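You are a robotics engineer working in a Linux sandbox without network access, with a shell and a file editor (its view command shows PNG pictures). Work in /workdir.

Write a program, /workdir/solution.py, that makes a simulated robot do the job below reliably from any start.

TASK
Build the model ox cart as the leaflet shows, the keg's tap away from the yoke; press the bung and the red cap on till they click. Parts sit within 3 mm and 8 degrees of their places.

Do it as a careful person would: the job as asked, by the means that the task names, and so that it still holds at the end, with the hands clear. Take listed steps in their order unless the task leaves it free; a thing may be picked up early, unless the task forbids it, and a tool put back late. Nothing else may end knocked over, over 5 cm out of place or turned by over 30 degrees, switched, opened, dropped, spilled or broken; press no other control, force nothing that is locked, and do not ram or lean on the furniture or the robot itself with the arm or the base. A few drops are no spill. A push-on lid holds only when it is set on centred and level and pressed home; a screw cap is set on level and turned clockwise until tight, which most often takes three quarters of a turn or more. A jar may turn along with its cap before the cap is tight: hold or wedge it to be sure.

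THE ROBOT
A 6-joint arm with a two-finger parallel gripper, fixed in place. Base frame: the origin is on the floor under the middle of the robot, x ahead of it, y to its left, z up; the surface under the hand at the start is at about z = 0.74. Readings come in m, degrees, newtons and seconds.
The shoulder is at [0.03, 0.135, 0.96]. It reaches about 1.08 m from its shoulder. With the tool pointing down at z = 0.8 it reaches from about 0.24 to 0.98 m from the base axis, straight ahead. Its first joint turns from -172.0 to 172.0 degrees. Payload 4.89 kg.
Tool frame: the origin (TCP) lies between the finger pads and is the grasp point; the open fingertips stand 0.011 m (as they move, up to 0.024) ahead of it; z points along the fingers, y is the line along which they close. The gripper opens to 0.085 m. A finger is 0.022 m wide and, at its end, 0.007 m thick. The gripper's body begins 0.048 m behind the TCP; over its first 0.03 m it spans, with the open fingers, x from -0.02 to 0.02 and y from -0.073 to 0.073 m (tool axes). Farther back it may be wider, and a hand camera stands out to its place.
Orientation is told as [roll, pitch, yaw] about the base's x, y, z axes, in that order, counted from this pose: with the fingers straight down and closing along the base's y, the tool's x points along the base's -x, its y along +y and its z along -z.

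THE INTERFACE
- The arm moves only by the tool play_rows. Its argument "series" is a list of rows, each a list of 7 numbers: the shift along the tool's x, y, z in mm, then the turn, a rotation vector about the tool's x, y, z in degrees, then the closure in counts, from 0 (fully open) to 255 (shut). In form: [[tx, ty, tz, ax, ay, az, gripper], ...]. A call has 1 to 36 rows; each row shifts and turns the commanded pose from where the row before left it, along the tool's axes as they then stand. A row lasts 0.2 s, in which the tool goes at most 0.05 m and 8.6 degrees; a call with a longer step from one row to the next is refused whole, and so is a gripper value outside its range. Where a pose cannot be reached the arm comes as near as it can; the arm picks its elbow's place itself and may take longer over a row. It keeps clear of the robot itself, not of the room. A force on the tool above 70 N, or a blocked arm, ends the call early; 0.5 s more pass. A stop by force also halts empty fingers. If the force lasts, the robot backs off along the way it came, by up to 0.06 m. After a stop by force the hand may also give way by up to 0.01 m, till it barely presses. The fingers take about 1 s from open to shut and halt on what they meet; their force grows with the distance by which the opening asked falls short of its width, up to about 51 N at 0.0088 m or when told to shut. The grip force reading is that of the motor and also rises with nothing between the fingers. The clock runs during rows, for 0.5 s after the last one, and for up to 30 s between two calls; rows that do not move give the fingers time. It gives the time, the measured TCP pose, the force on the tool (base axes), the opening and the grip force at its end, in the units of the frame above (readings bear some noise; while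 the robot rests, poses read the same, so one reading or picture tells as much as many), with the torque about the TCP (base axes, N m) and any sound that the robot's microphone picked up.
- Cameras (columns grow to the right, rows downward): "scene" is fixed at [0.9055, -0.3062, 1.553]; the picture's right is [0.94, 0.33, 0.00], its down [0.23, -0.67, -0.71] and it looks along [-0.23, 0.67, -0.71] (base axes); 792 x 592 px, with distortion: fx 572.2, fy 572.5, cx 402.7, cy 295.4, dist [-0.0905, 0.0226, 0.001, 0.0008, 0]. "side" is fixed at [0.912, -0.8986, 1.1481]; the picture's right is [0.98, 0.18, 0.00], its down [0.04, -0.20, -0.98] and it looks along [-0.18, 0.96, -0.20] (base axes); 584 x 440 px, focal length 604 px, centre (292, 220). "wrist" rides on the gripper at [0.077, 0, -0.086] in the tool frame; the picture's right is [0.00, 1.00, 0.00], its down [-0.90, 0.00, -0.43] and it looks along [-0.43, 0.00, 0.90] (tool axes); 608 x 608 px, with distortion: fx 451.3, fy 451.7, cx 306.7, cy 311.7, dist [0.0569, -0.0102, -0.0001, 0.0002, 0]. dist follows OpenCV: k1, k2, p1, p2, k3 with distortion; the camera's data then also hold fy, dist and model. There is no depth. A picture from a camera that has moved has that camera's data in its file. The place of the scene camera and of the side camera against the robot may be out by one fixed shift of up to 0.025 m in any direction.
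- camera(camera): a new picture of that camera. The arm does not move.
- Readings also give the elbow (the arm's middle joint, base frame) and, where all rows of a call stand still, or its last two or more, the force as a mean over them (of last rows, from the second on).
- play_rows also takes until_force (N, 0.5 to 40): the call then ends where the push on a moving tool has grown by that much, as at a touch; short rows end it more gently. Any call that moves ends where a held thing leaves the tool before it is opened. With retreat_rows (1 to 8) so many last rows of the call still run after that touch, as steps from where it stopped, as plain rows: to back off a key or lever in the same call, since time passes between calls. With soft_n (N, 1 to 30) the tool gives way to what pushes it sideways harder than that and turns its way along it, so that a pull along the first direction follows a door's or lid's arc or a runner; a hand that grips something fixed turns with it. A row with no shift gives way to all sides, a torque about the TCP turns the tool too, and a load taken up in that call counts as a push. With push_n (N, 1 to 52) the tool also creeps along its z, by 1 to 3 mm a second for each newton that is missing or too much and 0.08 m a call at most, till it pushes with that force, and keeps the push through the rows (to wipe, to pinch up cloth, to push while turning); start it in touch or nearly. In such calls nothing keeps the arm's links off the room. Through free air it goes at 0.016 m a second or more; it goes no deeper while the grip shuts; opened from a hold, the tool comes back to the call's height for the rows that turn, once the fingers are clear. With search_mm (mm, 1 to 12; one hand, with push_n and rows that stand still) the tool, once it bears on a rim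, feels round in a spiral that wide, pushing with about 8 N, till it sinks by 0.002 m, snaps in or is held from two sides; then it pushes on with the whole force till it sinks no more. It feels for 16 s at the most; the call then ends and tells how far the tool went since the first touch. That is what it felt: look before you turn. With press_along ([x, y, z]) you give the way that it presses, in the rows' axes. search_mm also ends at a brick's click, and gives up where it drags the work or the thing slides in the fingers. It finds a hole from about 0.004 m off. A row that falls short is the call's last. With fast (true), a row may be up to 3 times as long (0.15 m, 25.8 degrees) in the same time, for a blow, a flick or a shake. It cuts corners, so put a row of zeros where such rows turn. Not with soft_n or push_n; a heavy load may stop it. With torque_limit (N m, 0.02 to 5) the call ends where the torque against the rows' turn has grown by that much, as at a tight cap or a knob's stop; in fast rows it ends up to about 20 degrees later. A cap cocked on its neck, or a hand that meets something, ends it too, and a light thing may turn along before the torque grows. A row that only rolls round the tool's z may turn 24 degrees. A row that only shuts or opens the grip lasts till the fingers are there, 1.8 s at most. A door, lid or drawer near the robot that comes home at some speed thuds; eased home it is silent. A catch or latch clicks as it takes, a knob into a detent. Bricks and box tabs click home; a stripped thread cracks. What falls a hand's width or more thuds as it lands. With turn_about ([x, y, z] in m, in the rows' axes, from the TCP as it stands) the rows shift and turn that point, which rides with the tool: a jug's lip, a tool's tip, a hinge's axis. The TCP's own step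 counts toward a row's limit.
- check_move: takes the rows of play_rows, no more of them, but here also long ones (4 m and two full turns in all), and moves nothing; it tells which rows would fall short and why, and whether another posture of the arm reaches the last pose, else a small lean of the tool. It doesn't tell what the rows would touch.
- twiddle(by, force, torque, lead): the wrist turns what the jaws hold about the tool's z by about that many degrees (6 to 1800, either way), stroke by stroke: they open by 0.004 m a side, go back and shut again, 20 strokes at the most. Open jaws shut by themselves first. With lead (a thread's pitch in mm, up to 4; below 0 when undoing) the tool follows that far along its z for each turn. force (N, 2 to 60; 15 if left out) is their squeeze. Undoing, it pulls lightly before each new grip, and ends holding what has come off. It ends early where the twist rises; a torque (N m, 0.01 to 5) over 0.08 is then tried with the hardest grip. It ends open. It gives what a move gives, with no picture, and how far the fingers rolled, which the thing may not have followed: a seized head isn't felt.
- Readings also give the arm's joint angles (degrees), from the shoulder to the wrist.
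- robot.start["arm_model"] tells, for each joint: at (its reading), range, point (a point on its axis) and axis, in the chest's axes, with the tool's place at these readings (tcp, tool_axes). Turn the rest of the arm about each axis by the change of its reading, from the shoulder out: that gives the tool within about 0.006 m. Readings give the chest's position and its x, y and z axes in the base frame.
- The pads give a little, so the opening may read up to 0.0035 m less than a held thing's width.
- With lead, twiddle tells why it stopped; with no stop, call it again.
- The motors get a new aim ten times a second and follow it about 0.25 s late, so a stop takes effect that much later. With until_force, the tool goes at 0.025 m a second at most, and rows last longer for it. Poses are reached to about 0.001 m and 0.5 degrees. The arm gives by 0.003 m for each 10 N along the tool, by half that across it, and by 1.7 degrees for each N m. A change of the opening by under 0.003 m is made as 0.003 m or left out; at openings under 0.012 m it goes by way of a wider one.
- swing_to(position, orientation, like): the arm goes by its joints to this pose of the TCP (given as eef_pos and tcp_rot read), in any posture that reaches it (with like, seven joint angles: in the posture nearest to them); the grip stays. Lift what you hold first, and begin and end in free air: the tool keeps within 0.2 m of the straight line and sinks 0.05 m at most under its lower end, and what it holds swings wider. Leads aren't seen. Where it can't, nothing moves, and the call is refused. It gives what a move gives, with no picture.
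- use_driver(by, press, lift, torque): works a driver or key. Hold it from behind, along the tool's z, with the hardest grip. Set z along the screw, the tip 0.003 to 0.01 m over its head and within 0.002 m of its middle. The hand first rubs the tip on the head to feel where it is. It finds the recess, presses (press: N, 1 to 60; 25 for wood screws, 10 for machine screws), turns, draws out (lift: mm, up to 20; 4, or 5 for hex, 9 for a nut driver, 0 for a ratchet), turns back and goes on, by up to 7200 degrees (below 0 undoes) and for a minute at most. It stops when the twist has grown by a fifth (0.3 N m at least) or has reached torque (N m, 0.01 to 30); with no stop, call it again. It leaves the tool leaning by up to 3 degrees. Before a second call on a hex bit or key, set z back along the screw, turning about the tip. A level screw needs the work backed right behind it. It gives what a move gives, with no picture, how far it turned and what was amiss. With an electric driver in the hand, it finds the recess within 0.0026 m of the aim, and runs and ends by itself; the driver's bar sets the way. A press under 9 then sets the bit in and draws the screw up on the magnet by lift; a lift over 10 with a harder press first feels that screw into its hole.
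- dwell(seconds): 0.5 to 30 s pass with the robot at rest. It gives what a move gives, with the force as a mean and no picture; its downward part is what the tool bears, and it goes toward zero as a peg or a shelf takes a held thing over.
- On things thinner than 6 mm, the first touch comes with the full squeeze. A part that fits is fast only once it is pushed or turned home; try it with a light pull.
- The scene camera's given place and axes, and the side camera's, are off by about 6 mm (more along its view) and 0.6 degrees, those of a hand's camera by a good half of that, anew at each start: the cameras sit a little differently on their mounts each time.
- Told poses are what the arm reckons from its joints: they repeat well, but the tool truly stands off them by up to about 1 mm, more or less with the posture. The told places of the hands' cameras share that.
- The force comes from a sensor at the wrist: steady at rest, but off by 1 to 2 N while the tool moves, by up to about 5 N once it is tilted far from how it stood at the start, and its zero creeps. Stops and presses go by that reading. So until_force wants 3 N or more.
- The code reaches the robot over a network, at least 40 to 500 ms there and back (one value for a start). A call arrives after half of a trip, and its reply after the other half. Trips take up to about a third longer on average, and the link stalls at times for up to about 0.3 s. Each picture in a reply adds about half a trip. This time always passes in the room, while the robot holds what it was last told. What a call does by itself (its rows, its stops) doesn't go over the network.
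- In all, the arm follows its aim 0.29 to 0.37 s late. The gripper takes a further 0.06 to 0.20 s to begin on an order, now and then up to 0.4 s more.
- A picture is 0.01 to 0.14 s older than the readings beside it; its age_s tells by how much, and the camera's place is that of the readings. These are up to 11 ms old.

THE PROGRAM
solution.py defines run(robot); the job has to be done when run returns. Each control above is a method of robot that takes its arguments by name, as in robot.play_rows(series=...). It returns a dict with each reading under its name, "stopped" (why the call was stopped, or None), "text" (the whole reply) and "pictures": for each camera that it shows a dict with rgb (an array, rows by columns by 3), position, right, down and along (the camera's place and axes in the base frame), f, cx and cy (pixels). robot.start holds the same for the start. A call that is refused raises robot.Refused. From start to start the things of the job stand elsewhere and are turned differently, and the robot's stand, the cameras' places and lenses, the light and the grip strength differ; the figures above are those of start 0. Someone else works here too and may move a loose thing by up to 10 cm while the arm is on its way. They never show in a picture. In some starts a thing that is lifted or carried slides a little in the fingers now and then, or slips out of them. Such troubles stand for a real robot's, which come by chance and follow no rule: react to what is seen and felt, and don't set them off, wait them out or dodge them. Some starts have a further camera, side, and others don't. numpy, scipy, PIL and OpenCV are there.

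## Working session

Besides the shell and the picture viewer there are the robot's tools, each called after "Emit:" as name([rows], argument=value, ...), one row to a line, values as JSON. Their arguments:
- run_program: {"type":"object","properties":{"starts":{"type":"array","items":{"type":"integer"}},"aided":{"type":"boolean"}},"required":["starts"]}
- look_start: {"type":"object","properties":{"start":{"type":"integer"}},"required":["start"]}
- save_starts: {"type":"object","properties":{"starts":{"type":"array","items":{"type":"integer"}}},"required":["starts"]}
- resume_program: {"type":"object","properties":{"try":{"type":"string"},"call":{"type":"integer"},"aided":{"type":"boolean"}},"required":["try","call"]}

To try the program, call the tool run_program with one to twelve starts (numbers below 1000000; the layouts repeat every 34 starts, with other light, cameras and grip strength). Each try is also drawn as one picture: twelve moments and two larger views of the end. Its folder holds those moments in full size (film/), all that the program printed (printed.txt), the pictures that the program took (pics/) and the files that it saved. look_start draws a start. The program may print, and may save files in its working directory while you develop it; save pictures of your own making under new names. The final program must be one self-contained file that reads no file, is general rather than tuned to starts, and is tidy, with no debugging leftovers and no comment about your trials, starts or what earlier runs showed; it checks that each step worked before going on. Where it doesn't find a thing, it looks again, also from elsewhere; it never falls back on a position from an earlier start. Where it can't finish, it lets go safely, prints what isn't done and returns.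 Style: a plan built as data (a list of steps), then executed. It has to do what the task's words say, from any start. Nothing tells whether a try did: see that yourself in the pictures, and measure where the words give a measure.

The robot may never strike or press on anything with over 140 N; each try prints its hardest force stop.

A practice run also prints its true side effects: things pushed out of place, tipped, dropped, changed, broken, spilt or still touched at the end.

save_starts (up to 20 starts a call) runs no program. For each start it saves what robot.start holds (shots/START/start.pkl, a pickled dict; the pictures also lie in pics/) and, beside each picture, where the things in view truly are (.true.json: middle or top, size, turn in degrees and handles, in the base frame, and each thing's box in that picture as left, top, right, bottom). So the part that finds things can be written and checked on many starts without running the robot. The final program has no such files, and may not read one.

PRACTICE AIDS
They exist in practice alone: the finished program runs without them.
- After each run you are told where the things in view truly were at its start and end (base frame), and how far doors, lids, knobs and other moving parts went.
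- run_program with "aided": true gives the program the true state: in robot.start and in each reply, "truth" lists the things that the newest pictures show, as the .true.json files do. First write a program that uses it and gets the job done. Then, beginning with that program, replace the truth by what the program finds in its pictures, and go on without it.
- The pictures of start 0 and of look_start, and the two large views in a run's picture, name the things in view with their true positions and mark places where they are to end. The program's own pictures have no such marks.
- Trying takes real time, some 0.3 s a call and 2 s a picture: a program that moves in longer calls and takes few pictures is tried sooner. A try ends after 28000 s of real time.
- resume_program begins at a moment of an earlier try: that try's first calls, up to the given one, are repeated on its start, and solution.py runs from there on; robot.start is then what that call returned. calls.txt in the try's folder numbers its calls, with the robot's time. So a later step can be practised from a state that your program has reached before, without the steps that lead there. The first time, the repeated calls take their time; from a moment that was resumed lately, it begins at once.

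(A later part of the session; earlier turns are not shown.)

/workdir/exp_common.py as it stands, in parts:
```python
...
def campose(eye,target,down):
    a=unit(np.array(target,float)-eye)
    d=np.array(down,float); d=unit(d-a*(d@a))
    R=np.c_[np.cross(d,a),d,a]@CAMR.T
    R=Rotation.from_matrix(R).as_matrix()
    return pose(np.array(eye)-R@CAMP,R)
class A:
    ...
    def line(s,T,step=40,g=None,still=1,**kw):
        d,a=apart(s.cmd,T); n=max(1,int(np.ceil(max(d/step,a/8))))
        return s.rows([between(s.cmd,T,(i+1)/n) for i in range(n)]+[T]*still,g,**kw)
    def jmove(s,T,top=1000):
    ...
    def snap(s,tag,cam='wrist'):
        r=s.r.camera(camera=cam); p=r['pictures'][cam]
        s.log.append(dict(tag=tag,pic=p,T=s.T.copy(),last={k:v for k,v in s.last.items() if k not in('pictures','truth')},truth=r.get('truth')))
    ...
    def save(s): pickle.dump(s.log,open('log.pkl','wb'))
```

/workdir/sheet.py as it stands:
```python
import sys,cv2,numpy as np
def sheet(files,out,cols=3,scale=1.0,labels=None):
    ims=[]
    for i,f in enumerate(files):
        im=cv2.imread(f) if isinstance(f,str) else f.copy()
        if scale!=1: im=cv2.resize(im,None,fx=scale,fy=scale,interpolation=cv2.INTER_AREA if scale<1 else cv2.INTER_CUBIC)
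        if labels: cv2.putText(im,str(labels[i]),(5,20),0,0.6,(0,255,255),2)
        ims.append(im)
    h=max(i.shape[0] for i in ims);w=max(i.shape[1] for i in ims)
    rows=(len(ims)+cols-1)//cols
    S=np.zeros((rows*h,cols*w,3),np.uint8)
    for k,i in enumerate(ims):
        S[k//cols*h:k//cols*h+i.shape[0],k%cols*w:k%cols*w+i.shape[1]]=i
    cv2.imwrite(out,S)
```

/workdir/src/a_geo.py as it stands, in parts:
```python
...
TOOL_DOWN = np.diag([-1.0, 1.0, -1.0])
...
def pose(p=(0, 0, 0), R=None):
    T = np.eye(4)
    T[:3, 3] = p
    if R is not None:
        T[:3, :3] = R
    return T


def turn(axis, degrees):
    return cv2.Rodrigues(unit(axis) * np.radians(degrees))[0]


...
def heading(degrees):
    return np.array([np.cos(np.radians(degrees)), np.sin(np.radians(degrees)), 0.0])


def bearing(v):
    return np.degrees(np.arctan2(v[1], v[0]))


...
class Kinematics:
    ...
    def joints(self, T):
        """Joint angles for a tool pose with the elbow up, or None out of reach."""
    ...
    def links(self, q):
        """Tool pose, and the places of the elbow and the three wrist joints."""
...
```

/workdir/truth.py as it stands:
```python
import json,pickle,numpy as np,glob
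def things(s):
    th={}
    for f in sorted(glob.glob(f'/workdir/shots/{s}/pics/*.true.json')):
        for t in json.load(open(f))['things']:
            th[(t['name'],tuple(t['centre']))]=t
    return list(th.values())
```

View /workdir/v/a.png

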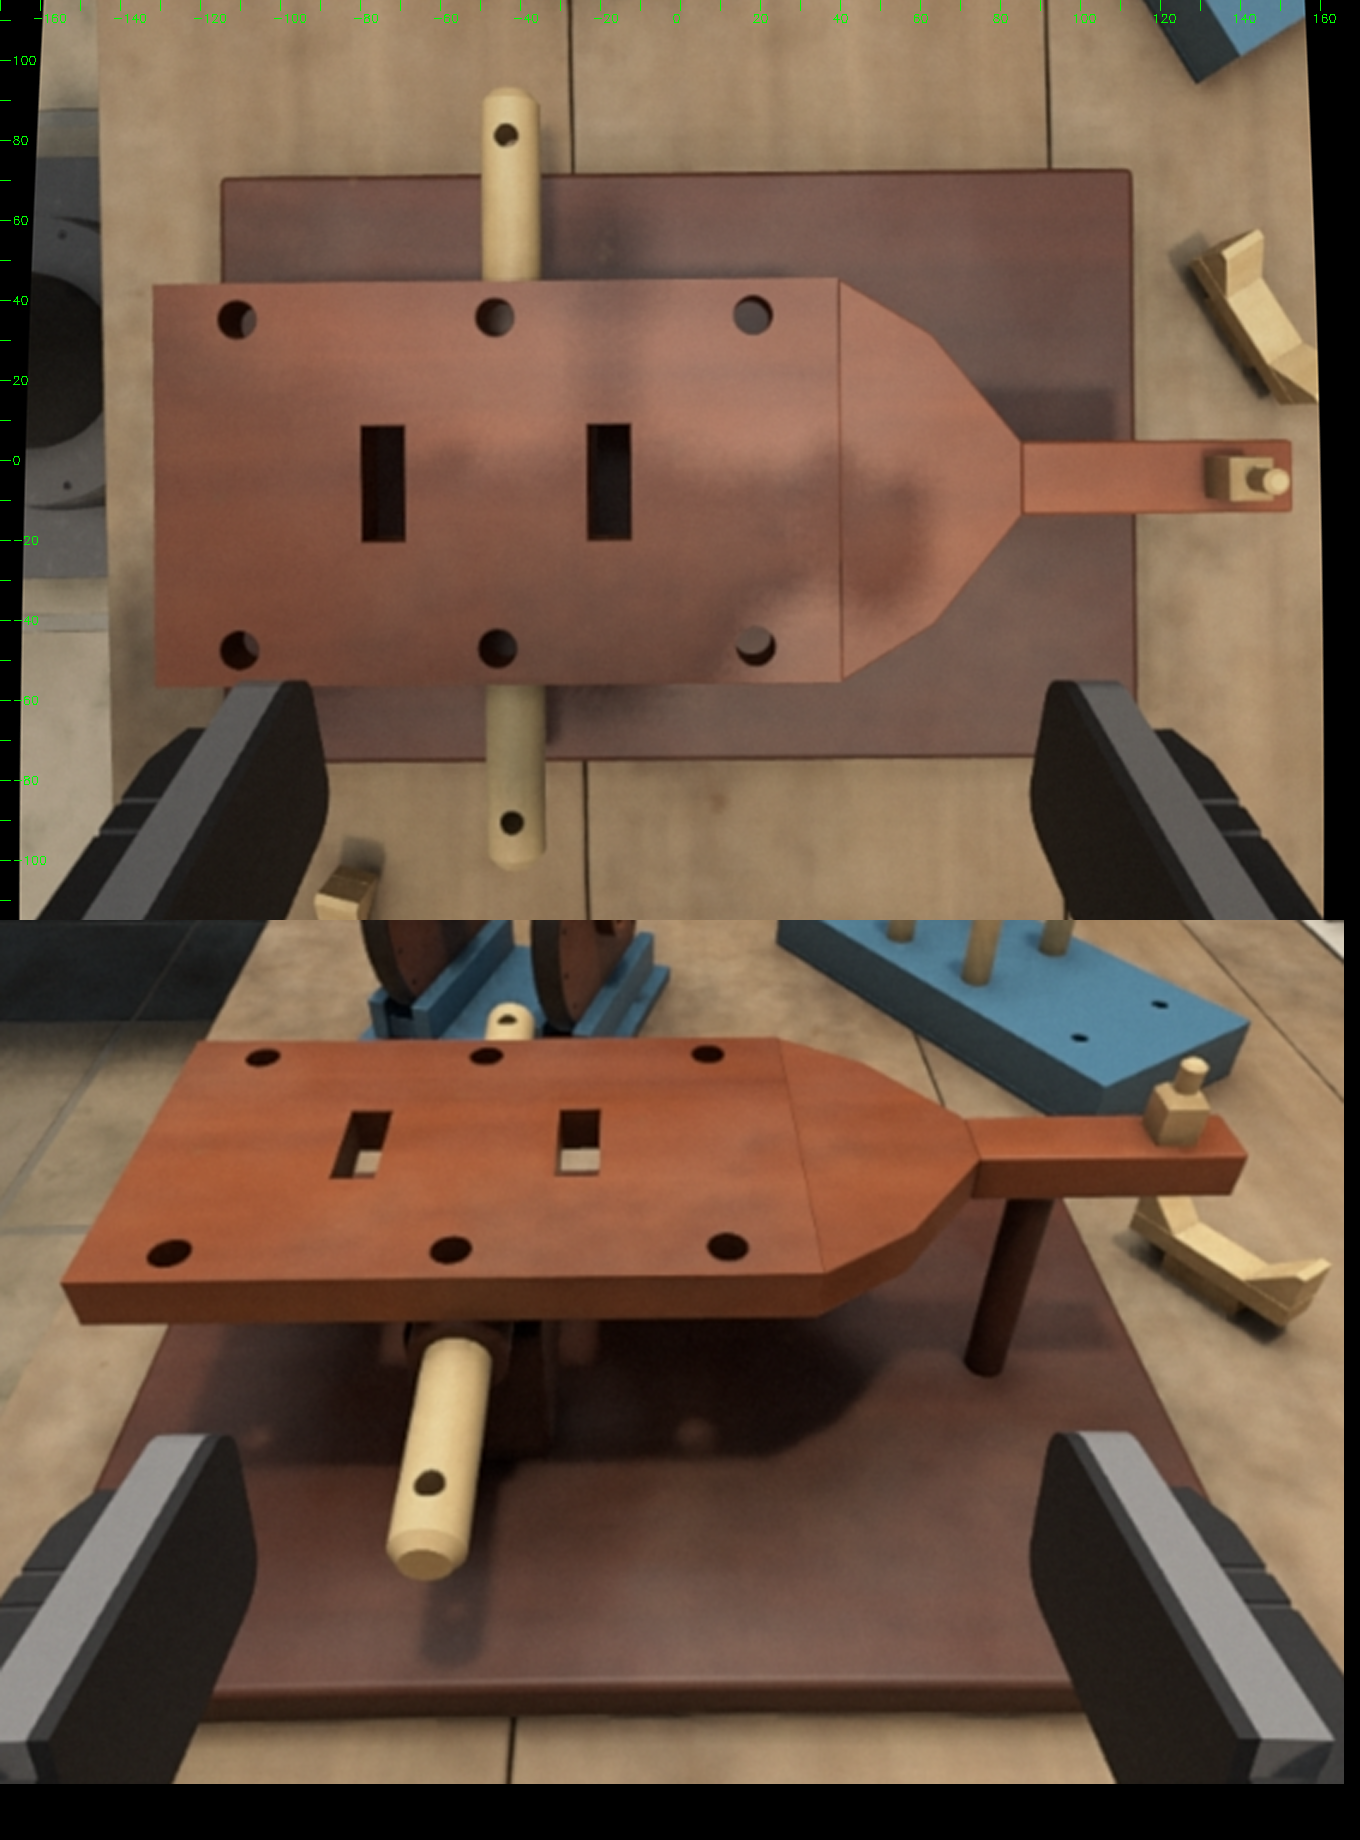

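```bash
cd /workdir; python3 - <<'E'
from truth import *
for s in (19,26):
  for t in things(s):
    if t['name'] not in('stake',): print(s,t['name'],t['centre'],t['yaw'],t['tilt'])
d=pickle.load(open('shots/19/start.pkl','rb'));print({k:v for k,v in d['pictures']['scene'].items() if k!='rgb'})
E
cat > exp1.py <<'E'
def run(robot):
    a=A(robot)
    def view(tag,c,dist,elev,az,low=790):
        c=np.array(c,float)
        eye=c+dist*(np.cos(np.radians(elev))*heading(az)+np.sin(np.radians(elev))*Z)
        for sg in ((1,-1) if elev>50 else (-1,)):
            T=campose(eye,c,sg*(-heading(az)*np.sin(np.radians(elev))+Z*np.cos(np.radians(elev))))
            q=a.K.joints(T)
            if q is not None and T[2,3]>low and q[3]<170 and 35<q[4]<145 and a.K.links(q)[1][:,2].min()>900:
                a.jmove(T); a.snap(tag); return
    tr=robot.start['truth']
    def f(n,i=0): return 1000*np.array([t for t in tr if t['name']==n][i]['centre'])
    for az in range(0,360,60): view('frame',f('cart frame')+[0,0,30],300,65,az)
    for n,i in (('linchpin',0),('bung',0),('keg saddle',0),('keg saddle',1)):
        for az in range(0,360,90): view(n+str(i),f(n,i),175,75,az+20)
        for az in range(120,330,60): view(n+str(i),f(n,i),190,48,az)
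    for az in range(0,360,90): view('keg',f('little keg'),200,75,az+74)
    for az in range(120,330,45): view('keg',f('little keg'),220,45,az)
    for az in range(0,360,90): view('yoke',f('yoke'),200,75,az+41)
    for az in range(90,330,45): view('yoke',f('yoke'),220,40,az-4)
    p=robot.start['pictures']['scene']
    c=1000*p['position']+480*p['along']
    for yaw in (0,90):
        T=pose(c-60*Z,turn(Z,bearing(p['along'])-90+yaw)@TOOL_DOWN)
        a.jmove(T)
        for g in (0,200):
            a.line(T,g=g,still=6); a.snap('grip','scene')
    for g in (0,40,80,120,160,200,230,255,230,200,160,80):
        a.line(T,g=g,still=4); a.snap('finger'); print(g,a.last['gripper_width'],a.last['grip_force'])
    a.save()
E
cat src/a_geo.py exp_common.py exp1.py > solution.py
```

```text
19 cart frame [0.431, 0.516, 0.803] -142.0 0
19 cart wheel [0.185, 0.59, 0.805] -36.0 90
19 linchpin [0.326, 0.702, 0.746] 178.0 90
19 cart wheel [0.23, 0.651, 0.805] -36.0 90
19 linchpin [0.253, 0.733, 0.746] -169.0 90
19 keg saddle [0.661, 0.506, 0.747] -116.0 90
19 keg saddle [0.702, 0.52, 0.756] -143.0 0
19 little keg [0.616, 0.456, 0.768] 164.0 180
19 yoke [0.814, 0.246, 0.788] -49.0 0
19 bung [0.852, 0.2, 0.749] 66.0 90
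26 cart frame [0.477, 0.457, 0.803] -52.0 0
26 cart wheel [0.189, 0.535, 0.805] -43.0 90
26 linchpin [0.112, 0.669, 0.746] 59.0 90
26 cart wheel [0.241, 0.591, 0.805] -43.0 90
26 linchpin [0.073, 0.6, 0.746] 126.0 90
26 keg saddle [0.831, 0.235, 0.756] 20.0 0
26 keg saddle [0.691, 0.388, 0.756] -47.0 0
26 little keg [0.502, 0.156, 0.768] 56.0 0
26 yoke [0.76, 0.131, 0.788] -45.0 0
26 bung [0.601, 0.128, 0.749] 101.0 90
{'position': array([ 0.5785, -0.1114,  1.6556]), 'right': array([0.996 , 0.0897, 0.    ]), 'down': array([ 0.0706, -0.7838, -0.617 ]), 'along': array([-0.0553,  0.6145, -0.787 ]), 'f': 574.5, 'cx': 402.7, 'cy': 295.4, 'fy': 574.8, 'dist': array([-0.0905,  0.0226,  0.001 ,  0.0008,  0.    ]), 'model': 'radial', 'age_s': 0.111}
```

Emit:
run_program(starts=[19], aided=true)

```text
start 19: the program ran to its end; ended at 238 s after 101 calls; force stops 0; side effects: none; picture: runs/006_start19/film.png
truly, at the start (base frame, m): cart frame middle [0.431, 0.516, 0.803], turned -142.0 degrees; cart wheel middle [0.185, 0.59, 0.805], turned -36.0 degrees; linchpin middle [0.326, 0.702, 0.746], turned 178.0 degrees; cart wheel middle [0.23, 0.651, 0.805], turned -36.0 degrees; linchpin middle [0.253, 0.733, 0.746], turned -169.0 degrees; stake middle [0.302, 0.902, 0.799], turned -8.0 degrees; stake middle [0.352, 0.895, 0.799], turned -8.0 degrees; stake middle [0.401, 0.888, 0.799], turned -8.0 degrees; stake middle [0.296, 0.852, 0.799], turned -8.0 degrees; stake middle [0.345, 0.845, 0.799], turned -8.0 degrees; stake middle [0.395, 0.838, 0.799], turned -8.0 degrees; keg saddle middle [0.661, 0.506, 0.747], turned -116.0 degrees; keg saddle middle [0.702, 0.52, 0.756], turned -143.0 degrees; little keg middle [0.616, 0.456, 0.768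], turned 164.0 degrees; yoke middle [0.814, 0.246, 0.788], turned -49.0 degrees; bung middle [0.852, 0.2, 0.749], turned 66.0 degrees
truly, at the end (base frame, m): cart frame middle [0.431, 0.516, 0.803], turned -142.0 degrees; cart wheel middle [0.185, 0.59, 0.805], turned -36.0 degrees; linchpin middle [0.326, 0.702, 0.746], turned 178.0 degrees; cart wheel middle [0.23, 0.651, 0.805], turned -36.0 degrees; linchpin middle [0.253, 0.733, 0.746], turned -169.0 degrees; stake middle [0.302, 0.902, 0.799], turned -8.0 degrees; stake middle [0.352, 0.895, 0.799], turned -8.0 degrees; stake middle [0.401, 0.888, 0.799], turned -8.0 degrees; stake middle [0.296, 0.852, 0.799], turned -8.0 degrees; stake middle [0.345, 0.845, 0.799], turned -8.0 degrees; stake middle [0.395, 0.838, 0.799], turned -8.0 degrees; keg saddle middle [0.661, 0.506, 0.747], turned -116.0 degrees; keg saddle middle [0.702, 0.52, 0.756], turned -143.0 degrees; little keg middle [0.616, 0.456, 0.768], turned 164.0 degrees; yoke middle [0.814, 0.246, 0.788], turned -49.0 degrees; bung middle [0.852, 0.2, 0.749], turned 66.0 degrees
0 0.0851 0.2
40 0.072 0.0
80 0.0579 0.0
120 0.0451 0.1
160 0.032 0.2
200 0.0179 0.0
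230 0.0083 0.0
255 0.0 38.7
230 0.008 0.0
200 0.0179 0.1
160 0.032 0.0
80 0.0589 0.0
```

```bash
cd /workdir; python3 -c "
from sheet import *
import pickle
L=pickle.load(open('runs/006_start19/log.pkl','rb'))
print([(i,l['tag']) for i,l in enumerate(L)])
I=[i for i,l in enumerate(L) if l['tag'][:4] in('linc','bung','keg ')]
sheet([L[i]['pic']['rgb'][200:420,200:420,::-1] for i in I],'v/a.png',6,1.45,I)
I=[i for i,l in enumerate(L) if l['tag'] in('grip',)]
sheet([L[i]['pic']['rgb'][100:450,220:580,::-1] for i in I],'v/b.png',4,1.35,I)
"
```

```text
[(0, 'frame'), (1, 'frame'), (2, 'frame'), (3, 'frame'), (4, 'frame'), (5, 'frame'), (6, 'linchpin0'), (7, 'linchpin0'), (8, 'linchpin0'), (9, 'linchpin0'), (10, 'bung0'), (11, 'bung0'), (12, 'bung0'), (13, 'bung0'), (14, 'keg saddle0'), (15, 'keg saddle0'), (16, 'keg saddle0'), (17, 'keg saddle0'), (18, 'keg saddle1'), (19, 'keg saddle1'), (20, 'keg saddle1'), (21, 'keg saddle1'), (22, 'keg'), (23, 'keg'), (24, 'keg'), (25, 'keg'), (26, 'yoke'), (27, 'yoke'), (28, 'yoke'), (29, 'yoke'), (30, 'grip'), (31, 'grip'), (32, 'grip'), (33, 'grip'), (34, 'finger'), (35, 'finger'), (36, 'finger'), (37, 'finger'), (38, 'finger'), (39, 'finger'), (40, 'finger'), (41, 'finger'), (42, 'finger'), (43, 'finger'), (44, 'finger'), (45, 'finger')]
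```

View /workdir/v/a.png

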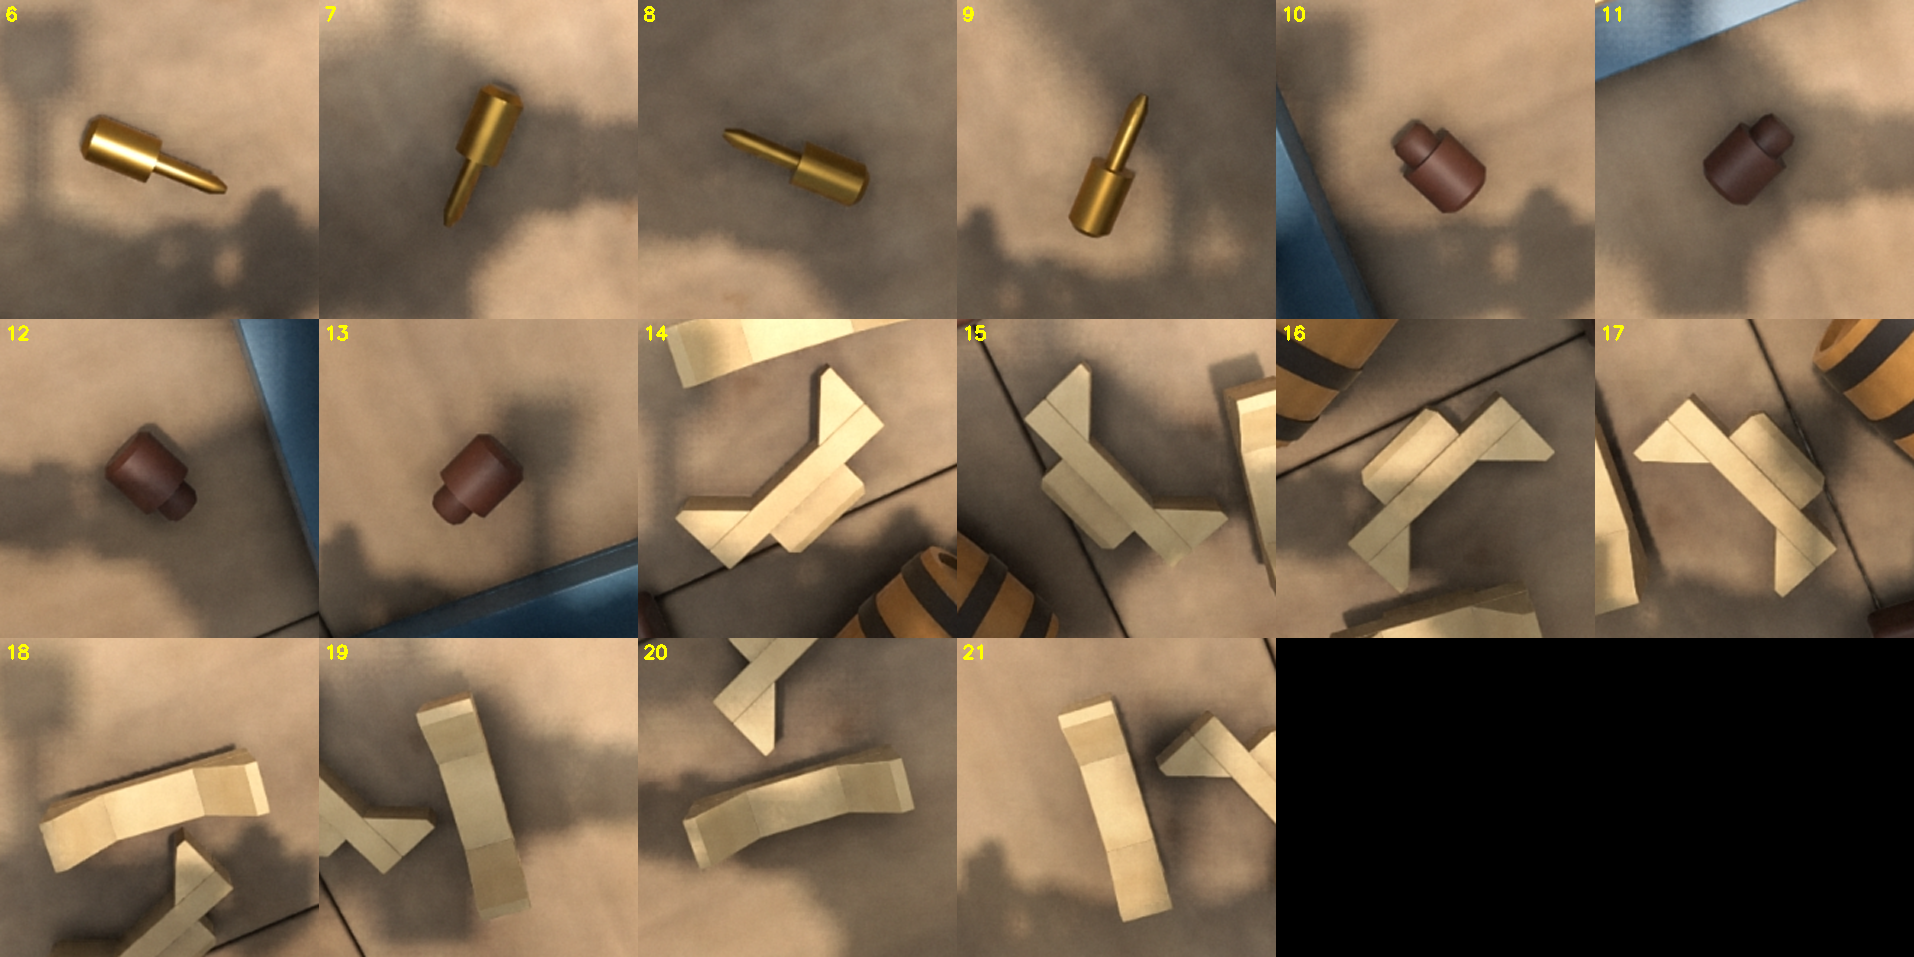

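View /workdir/v/b.png

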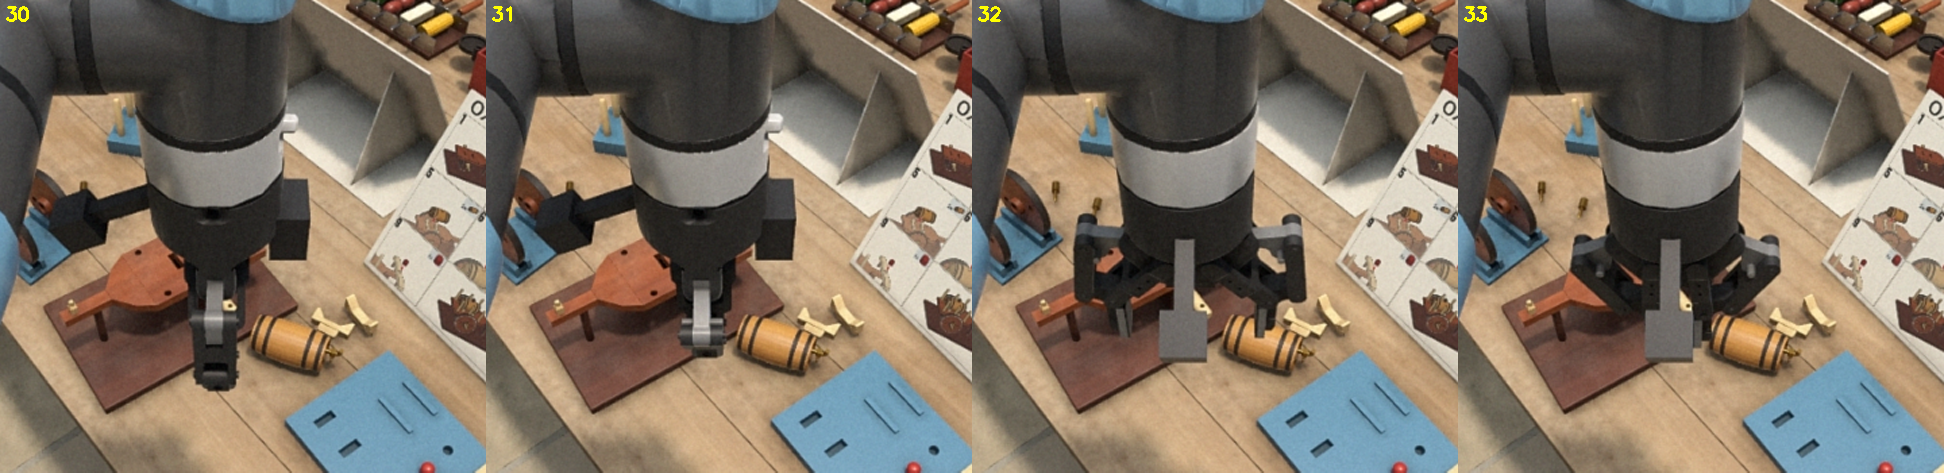

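```bash
cd /workdir; python3 -c "
from sheet import *
import pickle
L=pickle.load(open('runs/006_start19/log.pkl','rb'))
M=pickle.load(open('runs/005_start1/log.pkl','rb'))
ims=[L[i]['pic']['rgb'][130:490,120:500,::-1] for i in (22,23,24,26,27,28)]
ims+=[cv2.resize(M[12]['pic']['rgb'][110:254,140:330,::-1],None,fx=2,fy=2,interpolation=cv2.INTER_CUBIC),M[30]['pic']['rgb'][30:390,220:600,::-1],M[30]['pic']['rgb'][248:608,100:480,::-1]]
ims+=[cv2.resize(L[i]['pic']['rgb'][250:,:,::-1],None,fx=.625,fy=.625) for i in (34,38,41)]
sheet(ims,'v/a.png',4,1.25)
"
```

```text
(no output)
```

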